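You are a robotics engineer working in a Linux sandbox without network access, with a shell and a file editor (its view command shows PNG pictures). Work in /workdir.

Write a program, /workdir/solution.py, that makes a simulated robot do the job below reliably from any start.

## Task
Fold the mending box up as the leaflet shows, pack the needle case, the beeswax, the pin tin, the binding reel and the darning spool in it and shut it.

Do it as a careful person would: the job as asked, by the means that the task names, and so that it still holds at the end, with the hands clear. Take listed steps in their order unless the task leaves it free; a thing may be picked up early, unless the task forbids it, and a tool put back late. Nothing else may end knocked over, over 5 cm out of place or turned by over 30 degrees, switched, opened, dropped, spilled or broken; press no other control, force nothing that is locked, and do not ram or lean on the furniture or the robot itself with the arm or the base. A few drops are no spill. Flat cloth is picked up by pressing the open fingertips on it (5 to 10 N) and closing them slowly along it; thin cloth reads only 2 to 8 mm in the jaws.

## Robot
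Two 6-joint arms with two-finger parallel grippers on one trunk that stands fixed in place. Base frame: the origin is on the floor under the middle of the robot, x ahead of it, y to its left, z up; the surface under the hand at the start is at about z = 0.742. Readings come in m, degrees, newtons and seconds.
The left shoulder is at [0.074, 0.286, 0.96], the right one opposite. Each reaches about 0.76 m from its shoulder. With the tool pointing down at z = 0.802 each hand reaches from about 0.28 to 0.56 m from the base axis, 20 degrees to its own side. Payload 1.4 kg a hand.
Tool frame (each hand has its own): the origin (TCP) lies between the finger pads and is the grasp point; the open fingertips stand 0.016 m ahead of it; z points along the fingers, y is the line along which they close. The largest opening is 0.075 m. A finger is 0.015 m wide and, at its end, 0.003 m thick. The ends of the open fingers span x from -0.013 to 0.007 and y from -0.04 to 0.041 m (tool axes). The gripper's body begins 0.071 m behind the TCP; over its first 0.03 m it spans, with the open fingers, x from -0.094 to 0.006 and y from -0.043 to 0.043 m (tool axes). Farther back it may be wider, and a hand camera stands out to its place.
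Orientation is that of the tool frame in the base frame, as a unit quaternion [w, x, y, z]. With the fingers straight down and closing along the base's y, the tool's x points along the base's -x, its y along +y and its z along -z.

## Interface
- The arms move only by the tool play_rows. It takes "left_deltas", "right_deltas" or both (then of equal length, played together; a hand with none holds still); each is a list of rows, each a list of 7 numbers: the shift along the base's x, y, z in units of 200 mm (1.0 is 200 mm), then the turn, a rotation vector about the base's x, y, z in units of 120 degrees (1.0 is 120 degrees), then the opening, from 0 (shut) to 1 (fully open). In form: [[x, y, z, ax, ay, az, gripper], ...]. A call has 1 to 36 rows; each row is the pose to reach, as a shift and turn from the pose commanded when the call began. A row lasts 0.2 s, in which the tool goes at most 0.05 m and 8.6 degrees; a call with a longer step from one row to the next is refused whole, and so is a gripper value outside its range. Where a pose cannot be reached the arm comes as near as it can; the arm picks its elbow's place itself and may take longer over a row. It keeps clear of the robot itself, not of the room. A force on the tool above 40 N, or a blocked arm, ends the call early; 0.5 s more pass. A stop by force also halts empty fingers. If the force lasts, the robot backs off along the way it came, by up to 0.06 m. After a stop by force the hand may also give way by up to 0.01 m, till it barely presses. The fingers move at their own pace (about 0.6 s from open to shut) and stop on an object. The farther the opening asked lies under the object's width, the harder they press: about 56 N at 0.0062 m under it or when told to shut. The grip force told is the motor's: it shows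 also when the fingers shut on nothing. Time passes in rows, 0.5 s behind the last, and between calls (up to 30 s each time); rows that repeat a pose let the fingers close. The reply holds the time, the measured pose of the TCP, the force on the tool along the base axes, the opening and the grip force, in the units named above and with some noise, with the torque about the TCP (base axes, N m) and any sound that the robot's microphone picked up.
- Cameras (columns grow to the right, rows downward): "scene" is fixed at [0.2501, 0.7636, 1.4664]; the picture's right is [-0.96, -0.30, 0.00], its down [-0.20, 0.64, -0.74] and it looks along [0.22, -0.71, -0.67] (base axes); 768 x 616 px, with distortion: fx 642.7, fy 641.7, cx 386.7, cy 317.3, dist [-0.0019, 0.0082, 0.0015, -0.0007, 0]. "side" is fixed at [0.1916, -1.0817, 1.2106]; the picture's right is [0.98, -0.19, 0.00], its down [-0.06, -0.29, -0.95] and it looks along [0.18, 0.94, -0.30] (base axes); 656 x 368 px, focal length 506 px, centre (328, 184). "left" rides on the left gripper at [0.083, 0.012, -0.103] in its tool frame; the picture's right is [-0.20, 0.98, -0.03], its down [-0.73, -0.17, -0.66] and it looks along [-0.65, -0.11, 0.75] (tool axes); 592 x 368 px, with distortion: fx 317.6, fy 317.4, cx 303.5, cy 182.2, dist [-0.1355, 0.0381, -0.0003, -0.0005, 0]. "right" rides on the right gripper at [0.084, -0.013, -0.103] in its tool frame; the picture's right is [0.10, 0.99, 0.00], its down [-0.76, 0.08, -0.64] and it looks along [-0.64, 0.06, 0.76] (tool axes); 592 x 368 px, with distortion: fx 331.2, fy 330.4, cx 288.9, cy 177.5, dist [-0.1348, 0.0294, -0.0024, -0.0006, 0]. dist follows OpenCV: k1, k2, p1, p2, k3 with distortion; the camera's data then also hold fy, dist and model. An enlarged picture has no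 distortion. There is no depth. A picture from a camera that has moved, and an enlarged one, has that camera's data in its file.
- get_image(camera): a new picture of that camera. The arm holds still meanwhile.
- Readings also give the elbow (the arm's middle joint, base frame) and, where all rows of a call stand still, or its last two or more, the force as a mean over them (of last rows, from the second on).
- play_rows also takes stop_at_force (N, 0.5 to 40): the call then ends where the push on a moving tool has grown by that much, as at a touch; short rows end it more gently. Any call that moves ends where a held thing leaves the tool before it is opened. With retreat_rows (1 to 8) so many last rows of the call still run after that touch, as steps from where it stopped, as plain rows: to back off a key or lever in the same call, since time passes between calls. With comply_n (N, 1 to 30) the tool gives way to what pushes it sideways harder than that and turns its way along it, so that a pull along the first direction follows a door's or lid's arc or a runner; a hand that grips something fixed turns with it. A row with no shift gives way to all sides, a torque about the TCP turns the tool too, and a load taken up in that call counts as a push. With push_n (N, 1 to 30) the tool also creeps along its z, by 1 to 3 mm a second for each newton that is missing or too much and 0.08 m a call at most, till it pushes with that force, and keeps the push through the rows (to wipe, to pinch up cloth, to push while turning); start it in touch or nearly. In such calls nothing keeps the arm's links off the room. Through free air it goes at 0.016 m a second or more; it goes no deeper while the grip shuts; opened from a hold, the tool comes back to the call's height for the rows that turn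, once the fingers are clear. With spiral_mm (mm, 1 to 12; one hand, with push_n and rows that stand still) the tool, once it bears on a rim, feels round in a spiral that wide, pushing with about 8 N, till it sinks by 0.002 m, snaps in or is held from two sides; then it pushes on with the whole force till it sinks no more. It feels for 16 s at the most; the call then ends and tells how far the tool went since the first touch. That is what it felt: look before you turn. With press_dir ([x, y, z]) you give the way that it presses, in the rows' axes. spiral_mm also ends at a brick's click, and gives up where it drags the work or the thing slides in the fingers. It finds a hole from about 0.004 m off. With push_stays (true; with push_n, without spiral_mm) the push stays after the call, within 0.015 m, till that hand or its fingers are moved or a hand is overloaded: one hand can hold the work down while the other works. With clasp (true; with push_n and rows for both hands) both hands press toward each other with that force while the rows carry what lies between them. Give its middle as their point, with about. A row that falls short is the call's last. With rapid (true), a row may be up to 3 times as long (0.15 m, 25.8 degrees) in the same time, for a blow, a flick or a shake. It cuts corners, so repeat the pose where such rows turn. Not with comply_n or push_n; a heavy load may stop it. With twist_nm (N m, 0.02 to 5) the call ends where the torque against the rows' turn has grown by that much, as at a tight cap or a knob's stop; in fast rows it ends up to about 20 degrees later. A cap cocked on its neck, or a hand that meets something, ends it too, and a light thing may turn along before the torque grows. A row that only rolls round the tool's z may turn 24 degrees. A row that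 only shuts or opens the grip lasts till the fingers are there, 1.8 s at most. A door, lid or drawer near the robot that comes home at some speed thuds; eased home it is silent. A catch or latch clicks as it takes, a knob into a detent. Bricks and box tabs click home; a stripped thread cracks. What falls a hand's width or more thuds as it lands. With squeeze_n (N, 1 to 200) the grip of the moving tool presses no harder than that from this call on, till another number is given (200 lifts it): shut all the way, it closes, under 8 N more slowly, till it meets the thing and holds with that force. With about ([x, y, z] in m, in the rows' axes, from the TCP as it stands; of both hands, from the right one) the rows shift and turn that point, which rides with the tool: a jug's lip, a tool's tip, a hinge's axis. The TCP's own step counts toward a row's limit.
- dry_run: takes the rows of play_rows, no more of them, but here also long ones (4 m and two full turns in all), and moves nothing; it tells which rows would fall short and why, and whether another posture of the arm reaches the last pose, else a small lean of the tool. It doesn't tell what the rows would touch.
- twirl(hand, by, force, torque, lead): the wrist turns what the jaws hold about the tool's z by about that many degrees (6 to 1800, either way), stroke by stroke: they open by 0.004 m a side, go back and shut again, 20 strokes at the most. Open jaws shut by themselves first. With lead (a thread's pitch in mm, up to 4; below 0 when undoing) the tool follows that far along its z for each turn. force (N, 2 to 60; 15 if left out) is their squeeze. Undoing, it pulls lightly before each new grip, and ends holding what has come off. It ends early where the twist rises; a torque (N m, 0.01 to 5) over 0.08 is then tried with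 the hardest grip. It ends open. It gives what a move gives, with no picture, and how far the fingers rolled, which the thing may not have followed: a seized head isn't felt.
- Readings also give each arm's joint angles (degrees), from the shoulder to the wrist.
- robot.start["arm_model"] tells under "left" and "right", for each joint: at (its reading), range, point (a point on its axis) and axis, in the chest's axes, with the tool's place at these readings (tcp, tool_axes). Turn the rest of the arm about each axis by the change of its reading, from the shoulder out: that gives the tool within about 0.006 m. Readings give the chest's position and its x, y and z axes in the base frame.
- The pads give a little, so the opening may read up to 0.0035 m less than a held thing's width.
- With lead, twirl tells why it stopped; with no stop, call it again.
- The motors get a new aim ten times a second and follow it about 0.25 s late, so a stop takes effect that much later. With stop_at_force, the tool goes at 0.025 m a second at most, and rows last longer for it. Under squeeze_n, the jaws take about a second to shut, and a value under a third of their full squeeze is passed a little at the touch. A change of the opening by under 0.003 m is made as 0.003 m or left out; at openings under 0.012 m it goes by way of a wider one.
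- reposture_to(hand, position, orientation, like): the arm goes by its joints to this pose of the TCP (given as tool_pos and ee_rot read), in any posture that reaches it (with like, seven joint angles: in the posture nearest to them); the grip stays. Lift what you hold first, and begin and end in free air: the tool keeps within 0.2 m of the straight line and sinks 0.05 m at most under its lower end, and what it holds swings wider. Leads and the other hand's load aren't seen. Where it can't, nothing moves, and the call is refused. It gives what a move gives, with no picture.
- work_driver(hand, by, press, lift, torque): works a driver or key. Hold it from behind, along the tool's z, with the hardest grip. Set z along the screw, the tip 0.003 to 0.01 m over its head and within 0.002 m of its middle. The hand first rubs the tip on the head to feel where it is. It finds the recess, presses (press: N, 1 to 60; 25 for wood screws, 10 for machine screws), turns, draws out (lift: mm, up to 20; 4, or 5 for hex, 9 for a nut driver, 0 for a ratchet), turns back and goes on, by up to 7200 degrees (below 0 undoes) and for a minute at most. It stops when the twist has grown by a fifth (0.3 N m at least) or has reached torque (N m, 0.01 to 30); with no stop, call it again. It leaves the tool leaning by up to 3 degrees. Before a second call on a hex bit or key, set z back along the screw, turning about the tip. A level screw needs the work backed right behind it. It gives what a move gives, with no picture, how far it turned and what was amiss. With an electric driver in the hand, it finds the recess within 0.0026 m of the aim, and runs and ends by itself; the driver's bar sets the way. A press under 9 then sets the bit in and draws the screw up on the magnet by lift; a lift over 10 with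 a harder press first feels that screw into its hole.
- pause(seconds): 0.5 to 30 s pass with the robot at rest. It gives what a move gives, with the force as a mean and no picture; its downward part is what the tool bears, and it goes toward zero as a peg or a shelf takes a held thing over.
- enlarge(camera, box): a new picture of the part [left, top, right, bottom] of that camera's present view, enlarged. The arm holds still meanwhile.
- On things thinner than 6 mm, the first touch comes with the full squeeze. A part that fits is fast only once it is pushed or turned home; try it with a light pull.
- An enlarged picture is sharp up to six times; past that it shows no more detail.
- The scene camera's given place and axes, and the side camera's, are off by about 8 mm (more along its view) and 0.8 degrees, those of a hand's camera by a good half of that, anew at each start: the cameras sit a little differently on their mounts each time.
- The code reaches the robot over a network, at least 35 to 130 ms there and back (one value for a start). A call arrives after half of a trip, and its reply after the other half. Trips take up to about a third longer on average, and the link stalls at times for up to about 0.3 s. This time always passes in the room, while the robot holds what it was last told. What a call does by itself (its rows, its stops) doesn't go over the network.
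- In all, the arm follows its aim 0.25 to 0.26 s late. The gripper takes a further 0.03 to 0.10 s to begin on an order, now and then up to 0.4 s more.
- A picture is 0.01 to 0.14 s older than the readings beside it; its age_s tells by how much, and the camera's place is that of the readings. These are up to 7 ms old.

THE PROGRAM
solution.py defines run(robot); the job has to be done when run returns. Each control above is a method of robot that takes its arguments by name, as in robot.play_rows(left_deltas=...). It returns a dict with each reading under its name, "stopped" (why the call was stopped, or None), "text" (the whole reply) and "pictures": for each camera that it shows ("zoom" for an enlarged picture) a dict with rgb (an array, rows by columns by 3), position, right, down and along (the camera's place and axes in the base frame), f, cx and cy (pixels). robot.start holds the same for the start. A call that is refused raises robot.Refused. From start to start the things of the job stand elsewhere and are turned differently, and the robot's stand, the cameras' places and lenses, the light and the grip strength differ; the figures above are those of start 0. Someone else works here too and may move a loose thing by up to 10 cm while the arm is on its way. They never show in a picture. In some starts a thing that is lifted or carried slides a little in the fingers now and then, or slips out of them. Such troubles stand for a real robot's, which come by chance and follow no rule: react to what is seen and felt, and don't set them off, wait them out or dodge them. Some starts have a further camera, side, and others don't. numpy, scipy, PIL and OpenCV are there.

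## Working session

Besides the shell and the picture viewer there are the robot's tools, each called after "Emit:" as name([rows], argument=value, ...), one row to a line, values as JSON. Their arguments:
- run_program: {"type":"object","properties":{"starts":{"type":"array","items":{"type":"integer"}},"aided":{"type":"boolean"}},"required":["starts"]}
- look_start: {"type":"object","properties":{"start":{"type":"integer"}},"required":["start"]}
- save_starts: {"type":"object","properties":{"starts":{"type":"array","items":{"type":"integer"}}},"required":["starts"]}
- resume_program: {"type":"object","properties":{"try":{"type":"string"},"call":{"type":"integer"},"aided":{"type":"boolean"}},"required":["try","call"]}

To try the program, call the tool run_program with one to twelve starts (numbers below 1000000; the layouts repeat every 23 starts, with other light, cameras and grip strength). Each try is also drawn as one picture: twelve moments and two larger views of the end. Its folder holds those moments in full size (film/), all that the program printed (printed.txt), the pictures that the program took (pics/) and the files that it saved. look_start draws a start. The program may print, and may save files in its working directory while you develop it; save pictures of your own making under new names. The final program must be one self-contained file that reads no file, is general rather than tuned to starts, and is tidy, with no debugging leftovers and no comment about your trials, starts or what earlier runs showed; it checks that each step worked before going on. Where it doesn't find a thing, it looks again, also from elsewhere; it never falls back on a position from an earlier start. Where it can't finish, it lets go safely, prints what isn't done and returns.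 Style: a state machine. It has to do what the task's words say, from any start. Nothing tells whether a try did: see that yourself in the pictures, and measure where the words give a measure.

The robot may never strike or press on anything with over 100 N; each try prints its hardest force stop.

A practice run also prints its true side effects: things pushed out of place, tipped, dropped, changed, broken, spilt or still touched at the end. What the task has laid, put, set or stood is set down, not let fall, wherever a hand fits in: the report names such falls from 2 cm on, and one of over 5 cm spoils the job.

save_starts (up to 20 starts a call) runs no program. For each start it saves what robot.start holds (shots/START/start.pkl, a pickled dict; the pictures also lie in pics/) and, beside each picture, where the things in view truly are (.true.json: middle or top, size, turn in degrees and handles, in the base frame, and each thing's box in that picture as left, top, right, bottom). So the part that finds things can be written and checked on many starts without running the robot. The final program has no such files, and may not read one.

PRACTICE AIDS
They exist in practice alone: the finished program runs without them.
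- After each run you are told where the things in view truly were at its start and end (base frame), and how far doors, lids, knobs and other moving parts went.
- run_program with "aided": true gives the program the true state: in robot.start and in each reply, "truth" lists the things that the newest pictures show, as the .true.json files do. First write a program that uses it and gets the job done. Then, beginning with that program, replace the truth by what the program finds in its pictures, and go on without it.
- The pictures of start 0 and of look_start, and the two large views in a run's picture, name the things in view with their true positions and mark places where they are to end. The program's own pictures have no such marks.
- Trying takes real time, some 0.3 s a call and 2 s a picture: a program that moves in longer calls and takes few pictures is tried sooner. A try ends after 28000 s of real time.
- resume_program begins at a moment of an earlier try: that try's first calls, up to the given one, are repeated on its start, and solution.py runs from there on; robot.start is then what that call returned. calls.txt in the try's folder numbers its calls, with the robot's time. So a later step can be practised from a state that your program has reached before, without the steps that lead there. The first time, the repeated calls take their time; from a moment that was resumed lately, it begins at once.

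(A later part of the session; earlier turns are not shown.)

Emit:
resume_program(try="071_start305", call=552, aided=true)

```text
start 305: the program ran to its end; ended at 1219 s after 203 calls; force stops 0; side effects: none; picture: runs/075_start305/film.png
truly, at the start (base frame, m): mending box middle [0.344, 0.243, 0.74], turned -102.0 degrees; needle case middle [0.4, -0.188, 0.756], turned -132.0 degrees; mending box inside top [0.346, 0.243, 0.742], turned -102.0 degrees; beeswax middle [0.408, -0.084, 0.757], turned 165.0 degrees; pin tin middle [0.487, -0.129, 0.758], turned 168.0 degrees; binding reel middle [0.539, -0.154, 0.758], turned -106.0 degrees; darning spool middle [0.471, -0.178, 0.763], turned -79.0 degrees; notions board middle [0.458, -0.152, 0.743], turned -99.0 degrees; mending box right side middle [0.32, 0.133, 0.74], turned to 0.0 degrees (shut 90.0, open 0.0); mending box right front ear middle [0.222, 0.154, 0.74], turned to -0.0 degrees (shut 90.0, open 0.0); mending box right back ear middle [0.416, 0.112, 0.74], turned to 0.0 degrees (shut 90.0, open 0.0); mending box front wall middle [0.248, 0.264, 0.74], turned to -0.0 degrees (shut 90.0, open 0.0); mending box wall top middle [0.224, 0.27, 0.74], turned to -0.0 degrees (shut 90.0, open 0.0); mending box back wall middle [0.44, 0.223, 0.74], turned to -0.0 degrees (shut 90.0, open 0.0); mending box inner wall middle [0.2, 0.275, 0.74], turned to 0.0 degrees (shut 90.0, open 0.0); mending box left side middle [0.368, 0.354, 0.74], turned to 0.0 degrees (shut 90.0, open 0.0)
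truly, at the end (base frame, m): mending box middle [0.35, 0.302, 0.74], turned -169.0 degrees; needle case middle [0.399, -0.188, 0.756], turned -132.0 degrees; mending box inside top [0.351, 0.3, 0.742], turned -169.0 degrees; beeswax middle [0.408, -0.084, 0.757], turned 165.0 degrees; pin tin middle [0.487, -0.129, 0.758], turned 168.0 degrees; binding reel middle [0.539, -0.154, 0.758], turned -106.0 degrees; darning spool middle [0.471, -0.178, 0.763], turned -79.0 degrees; mending box right front ear middle [0.273, 0.361, 0.762], turned to 89.5 degrees (shut 90.0, open 0.0); mending box wall top middle [0.337, 0.374, 0.783], turned to 90.0 degrees (shut 90.0, open 0.0); mending box right side middle [0.26, 0.284, 0.762], turned to 89.2 degrees (shut 90.0, open 0.0); mending box front wall middle [0.336, 0.377, 0.762], turned to 89.3 degrees (shut 90.0, open 0.0); mending box inner wall middle [0.337, 0.37, 0.762], turned to 89.0 degrees (shut 90.0, open 0.0); mending box left front ear middle [0.4, 0.386, 0.762], turned to 89.5 degrees (shut 90.0, open 0.0); mending box right back ear middle [0.298, 0.215, 0.762], turned to 85.5 degrees (shut 90.0, open 0.0); mending box left side middle [0.441, 0.319, 0.762], turned to 89.2 degrees (shut 90.0, open 0.0)
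truly, parts that move: mending box right side turns from 90 (shut) to 0 (open) degrees: 0 at the start, 0 to 90.5 on the way, 89.2 at the end; mending box right front ear turns from 90 (shut) to 0 (open) degrees: -0 at the start, -0 to 107.4 on the way, 89.5 at the end; mending box right back ear turns from 90 (shut) to 0 (open) degrees: 0 at the start, 0 to 85.6 on the way, 85.5 at the end; mending box front wall turns from 90 (shut) to 0 (open) degrees: -0 at the start, -0 to 92 on the way, 89.3 at the end; mending box wall top turns from 90 (shut) to 0 (open) degrees: -0 at the start, -0 to 98.3 on the way, 90 at the end; mending box back wall turns from 90 (shut) to 0 (open) degrees: -0 at the start, -0 to 0.3 on the way, 0 at the end; mending box inner wall turns from 90 (shut) to 0 (open) degrees: 0 at the start, 0 to 110 on the way, 89 at the end; mending box left side turns from 90 (shut) to 0 (open) degrees: 0 at the start, 0 to 91 on the way, 89.2 at the end
The box is folded, packed and shut.
```

```bash
cd /workdir; cut -c1-150 runs/075_start305/log.txt | grep -v "SAVED\|glance\|survey\|astray" | tail -62 | sed 's/REPLY.*held thing.*/parted/'
```

```text
[555 920s] == rolling left x=0 skew=0 flip=1 tilt=30 0.48
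[566 930s]     . raise err [-0.16 -1.48  4.7 ] F 2.0 w 11.4 front=30/25 top=1/8
[568 931s]     . raise err [-0.37 -1.7   2.98] F 1.4 w 25.8 front=49/46
[571 933s]     . raise err [-0.33  1.01  1.98] F 2.2 w 44.5 front=70/68 inner=6/5 top=7/8
[573 935s]     . raise err [-3.83 -0.33  1.77] F 1.9 w 44.5 front=91/90 inner=6/5 top=6/8
[575 936s]     . roll err [2.69 1.33 1.87] F 5.0 w 44.1 earL=107/92 earR=107/88 front=92/91 inner=12/13 top=16/15
[578 938s]     . roll err [-3.72  0.2   2.84] F 5.6 w 44.5 earL=109/92 earR=107/88 front=92/91 inner=13/13 top=29/30
[580 939s]     . roll err [2.11 1.58 1.32] F 6.1 w 44.5 earL=109/92 earR=107/88 front=92/91 inner=13/13 top=49/45
[582 940s]     . roll err [ 1.82 -1.63 -0.58] F 6.1 w 44.5 earL=109/92 earR=107/88 front=92/91 inner=12/13 top=65/60
[585 942s]     . roll err [1.45 1.75 2.61] F 5.0 w 44.5 earL=98/92 earR=98/88 front=91/91 inner=9/13 top=61/60
[589 945s]     . roll err [6.87 2.49 1.57] F 7.5 w 44.8 earL=100/92 earR=100/88 front=91/91 inner=14/13 top=75/75
[591 946s]     . roll err [ 6.65 -0.19 -0.19] F 7.8 w 42.2 earR=93/88 front=90/91 inner=13/13 sideL=91/84 sideR=90/84 top=97/90
[593 948s]     . roll err [6.98 0.44 2.21] F 8.3 w 39.5 earR=93/88 front=90/90 inner=22/25 sideL=91/84 sideR=90/84 top=98/92
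[595 949s]     . roll err [6.79 2.13 0.98] F 8.0 w 36.5 front=90/90 inner=32/38 sideL=91/84 sideR=90/84 top=98/92
[597 950s]     . roll err [7.13 3.69 0.04] F 7.3 w 33.4 front=90/90 inner=40/50 sideL=91/84 sideR=90/84 top=98/92
[599 952s]     . roll err [ 6.46  3.55 -0.24] F 6.3 w 27.4 front=90/90 inner=51/62 sideL=91/84 sideR=90/84 top=98/92
[600 953s]   parted
[602 954s]     . roll err [5.66 3.41 1.03] F 5.0 w 20.1 front=88/90 inner=73/74 sideL=89/84 sideR=89/84 top=89/92
[604 956s]     . press err [4.9  0.11 1.56] F 0.0 w 8.4 front=90/90 inner=110/90 sideR=88/84 top=70/90
[604 956s] LOCK SKIPPED
[630 1033s] == rolling left x=0 skew=0 flip=1 tilt=30 0.39
[643 1044s]     . raise err [-0.58 -0.12  5.19] F 0.7 w 61.2 
[645 1045s]     . raise err [-0.44 -0.01  4.86] F 1.8 w 61.2 front=66/64
[647 1046s]     . raise err [-9.87  2.32  5.26] F 3.2 w 61.2 front=83/77 top=51/56
[649 1048s]     . raise err [1.37 0.42 5.28] F 4.2 w 61.6 earL=94/88 earR=95/87 front=91/90 top=51/56
[652 1050s]     . roll err [-0.72  3.14  8.64] F 6.9 w 36.5 earL=94/88 earR=95/87 front=91/90 inner=64/38 top=55/92
[653 1052s]   parted
[655 1053s]     . roll err [1.31 4.52 2.73] F 4.5 w 31.5 front=87/90 inner=77/50 top=63/92
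[657 1054s]     . roll err [-8.38  4.25  2.03] F 1.6 w 26.2 front=88/90 inner=86/62 top=64/92
[659 1055s]     . roll err [2.93 3.09 2.72] F 0.0 w 19.8 front=88/90 inner=92/74 top=68/92
[661 1056s]     . press err [2.36 0.27 3.71] F 0.0 w 8.4 front=90/90 inner=110/90 top=70/90
[661 1056s] LOCK SKIPPED
[683 1138s] == rolling left x=0 skew=0 flip=1 tilt=30 0.48
[696 1150s]     . raise err [0.5 1.6 1.5] F 0.7 w 60.0 front=55/51 inner=62/53
[698 1151s]     . raise err [0.85 3.33 1.43] F 2.1 w 60.0 earR=92/87 front=70/64 inner=60/53 top=52/57
[700 1152s]     . raise err [0.94 4.42 0.31] F 3.1 w 60.0 front=88/77 inner=59/53 top=51/57
[702 1153s]     . raise err [-3.65 -1.06 -0.54] F 4.0 w 60.4 earL=94/88 earR=95/87 front=91/90 inner=59/53 top=51/57
[705 1155s]     . roll err [-0.09  1.41  5.  ] F 6.9 w 40.3 earL=95/88 earR=95/87 front=91/90 inner=61/25 top=54/92
[707 1156s]     . roll err [-0.37  2.13  5.78] F 6.7 w 36.9 earL=95/88 earR=94/87 front=91/90 inner=69/38 top=54/92
[708 1158s]   parted
[710 1159s]     . roll err [1.09 5.12 2.26] F 4.7 w 31.5 front=87/90 inner=77/50 top=64/92
[712 1160s]     . roll err [0.71 5.39 2.31] F 1.9 w 27.0 front=88/90 inner=83/62 top=66/92
[715 1162s]     . roll err [1.13 4.07 2.38] F 0.8 w 20.9 front=88/90 inner=88/74 top=72/92
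[717 1164s]     . press err [1.31 2.02 3.02] F 0.0 w 8.4 front=90/90 inner=110/90 top=70/90
[722 1170s]     . lock err [ -0.96 -10.5    3.35] F 13.6 w 16.0 ('pin', [5.0, 7.0, -23.0]) front=90/90 inner=104/90 top=76/90
[725 1172s]     . lock err [  1.36 -10.5   -4.67] F 16.4 w 16.0 ('pin', [5.0, 7.0, -23.0]) front=90/90 inner=102/90 top=78/90
[728 1175s]     . lock err [  1.76 -10.58  -5.48] F 19.8 w 16.0 ('pin', [5.0, 7.0, -23.0]) front=90/90 inner=102/90 top=78/90
[740 1196s] == seating left x=0 force=22 skew=0 roll=90 1.0
[750 1211s]   REPLY ['heard: click, click']
[755 1217s] END | TRUE [0.35, 0.302, 0.74] -169.0 0 earL=89.5 earR=89.5 front=89.3 inner=89 rearR=85.5 sideL=89.2 sideR=89.2 top=90
```

```bash
cd /workdir && ls && cat final.sh build.sh && wc -l src/*.py
```

```text
__pycache__
_t.py
ba.py
build.sh
data.py
dev.py
dry.py
dryall.sh
ed.py
feas.py
feas2.py
final.sh
flat.py
kfit.py
kfit2.py
kfit3.py
kp.py
last.sh
lg.sh
lint.py
mk.sh
mock.py
mont.py
old
pic.py
pics
plot.py
py.sh
rect.py
roll.sh
runs
shots
solution.py
solution_070.py
src
src_057
src_059
src_060
src_069
start0
t1.py
t10.py
t11.py
t12.py
t13.py
t14.py
t15.py
t16.py
t17.py
t18.py
t19.py
t2.py
t20.py
t21.py
t3.py
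t4.py
t5.py
t6.py
t7.py
t8.py
t9.py
top.py
tr.py
tuck.sh
why.py
#!/bin/bash
# tidy build
cd /workdir/src; cat $(for m in base carton vision track things arm bench watch ways plan hands job; do echo $m.py; done) | grep -v '#D$' > ../solution.py; cd ..; python3 -m py_compile solution.py && python3 lint.py
#!/bin/bash
# dev build; extra modules (e.g. r) are appended
cd /workdir/src; cat $(for m in base carton vision track things arm bench watch ways plan hands job debug "$@"; do echo $m.py; done) > ../solution.py; python3 -m py_compile ../solution.py
   295 src/arm.py
   114 src/base.py
   125 src/bench.py
   148 src/carton.py
    93 src/debug.py
    25 src/e.py
    12 src/e2.py
   323 src/hands.py
   223 src/job.py
     3 src/k.py
    19 src/p.py
   177 src/plan.py
     3 src/r.py
   199 src/things.py
   252 src/track.py
    48 src/vision.py
   243 src/watch.py
   371 src/ways.py
    11 src/x.py
  2684 total
```

```bash
cd /workdir && cp -r src src_075 && diff -r src_069 src | head -200; ./final.sh && wc solution.py
```

```text
diff -r src_069/base.py src/base.py
108a109,112
> class Jammed(Stuck):
>     """The card does not give way to the hand."""
> 
> 
Only in src: e2.py
diff -r src_069/hands.py src/hands.py
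101c101,115
<                 raise Stuck('the card is jammed')
---
>                 raise Jammed('the card is jammed')
> 
>     def roll(self, arm, stations):
>         """Roll the inner wall over. A front wall that is pressed inward swings the ears into its way; so halfway the hand draws back."""
>         curls, outward = np.array([s.box['top'] + s.box['inner'] for s in stations]), self.box.along(0, -1)
>         half = np.searchsorted(curls, 75)
>         self.bear(arm, stations[:half])
>         usual = max((arm.tip - apply(arm.aim, TIP)) @ outward + 5 * MM, 0) if half else 0
>         for draw in usual + vec(0, 1, 4) * MM:
>             rest = [s._replace(T=shifted(s.T, outward * shift))
>                     for s, shift in zip(stations, np.interp(curls, (117, 140), (draw, 0)))][max(half - 1, 0):]
>             self.move(arm, rest[0].T, gap=rest[0].gap, push=rest[0].push / 2, speed=0.05)
>             with suppress(Jammed):
>                 return self.bear(arm, rest, 0.012)
>         raise Stuck('the inner wall does not get past the ears')
138c152
<                 if phase in ('bend', 'raise', 'roll') and part[0].push.any():
---
>                 if phase in ('bend', 'raise') and part[0].push.any():
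139a154,155
>                 elif phase == 'roll':
>                     self.roll(arm, part)
diff -r src_069/job.py src/job.py
158a159,161
>         except Stuck:
>             self.box = self.box.bent(top=min(self.box['top'], 45))
>             raise
167c170
<             sinks = [0] if self.packed else (0, 20, 40) if panel == 'flap' else (0, 25)
---
>             sinks = [22 * (panel == 'flap')] if self.packed else (0, 20, 40) if panel == 'flap' else (0, 25)
diff -r src_069/ways.py src/ways.py
209c209,212
<     """One finger pushes the inner wall up and over, both press the double wall shut, and the first drags its tabs down into the floor."""
---
>     """One finger pushes the inner wall up and over, both press the double wall shut, and the first drags its tabs down into the floor.
> 
>     A wall that has been rolled before stays curled; then the outer finger has to raise it and hold it up.
>     """
221a225,226
>         if curled > 75:
>             push = push * min((curl - curled) / 55, 1) + box.along(0, np.interp(curl, (130, 165), (7, 0)))
225,226c230
<         """A wall that has been rolled before stays curled; then the outer finger raises it."""
<         if curled < 70:
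---
>         if curled <= 75:
228c232
<         (R, finger), state = posture(0), box.bent(front=front)
---
>         (R, finger), state = posture(curled), box.bent(front=front)
230c234
<                        state.along(0, 0, 2.5 * force, 'front'))
---
>                        state.along(0, 0, force * (front - box['front'] + 5) / 14, 'front'))
232c236
<     touch, curled = ['front', 'top', 'inner'], box['top'] + box['inner']
---
>     touch, curled = ['front', 'top', 'inner'], min(box['top'] + box['inner'], 135)
238c242
<     way += [at('roll', 90, 92, inner, 6) for inner in (25, 38, 50, 62, 74)]
---
>     way += [at('roll', 90, 92, inner, 6) for inner in (25, 38, 50, 62, 74) if 92 + inner > curled]
245c249,252
<     """Take a wing or the flap by its faces and bend it to this angle, while the lid sinks by `sink` degrees."""
---
>     """Take a wing or the flap by its faces and bend it to this angle, while the lid sinks by `sink` degrees.
> 
>     A steep lid sinks beforehand, or the carton would slide away from under the bend.
>     """
253,255c260,263
<     way = straddling(box, panel, held('bend', box[panel] + twist, 0).T, spot, 0.034, 0.035)[0]
<     way += [held('bend', *both) for both in np.linspace((box[panel] + twist, 0), (angle, sink), 6)]
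<     way += [held('ease', *both) for both in np.linspace((angle, sink), (max(resting(angle), box[panel]) + 5, 0), 4)[1:]]
---
>     start, rest, early = box[panel] + twist, max(resting(angle), box[panel]) + 5, np.clip(box['back'] + box['lid'] - 55, 0, sink)
>     way = straddling(box, panel, held('bend', start, 0).T, spot, 0.034, 0.035)[0]
>     way += [held('bend', *both) for both in np.linspace((start, early), (angle, sink), 6)]
>     way += [held('ease', *both) for both in np.linspace((angle, sink), (rest, 0), 4)[1:]]
317,318c325,326
<     way += [bending('tuck', *stage) for stage in ((63, 70), (65, 90), (68, 103), (72, 111), (78.5, 111)) if stage[1] > box['flap']]
<     way += [at('free', 79, 97, 100, lower, (0, 2)) for lower in ((145, 17), (152, 8), (152, -4))]
---
>     way += [bending('tuck', *stage) for stage in ((63, 70), (65, 91), (68, 106), (72, 116), (78.5, 110)) if stage[1] > box['flap']]
>     way += [at('free', lid, 97, 100, lower, (0, 2)) for lid, *lower in ((80, 145, 17), (82, 152, 8), (82, 152, -4))]
2494 lines; longest 140 ; >140: 0
WORD start  1535 start = P[(P @ (R[:, 2] + ahead / 3)).argmax()]
WORD start  1536 P = P[(start - P) @ inward < depth] - start
WORD start  1537 return pose(R, edge + depth * inward - start - (P @ ahead).max() * ahead)
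WORD start  1921 node = start = np.unravel_index(np.linalg.norm((PLACES - here) / (0.02, 0.02, 7.5), axis=3).argmin()
  2494  17323 135709 solution.py
```

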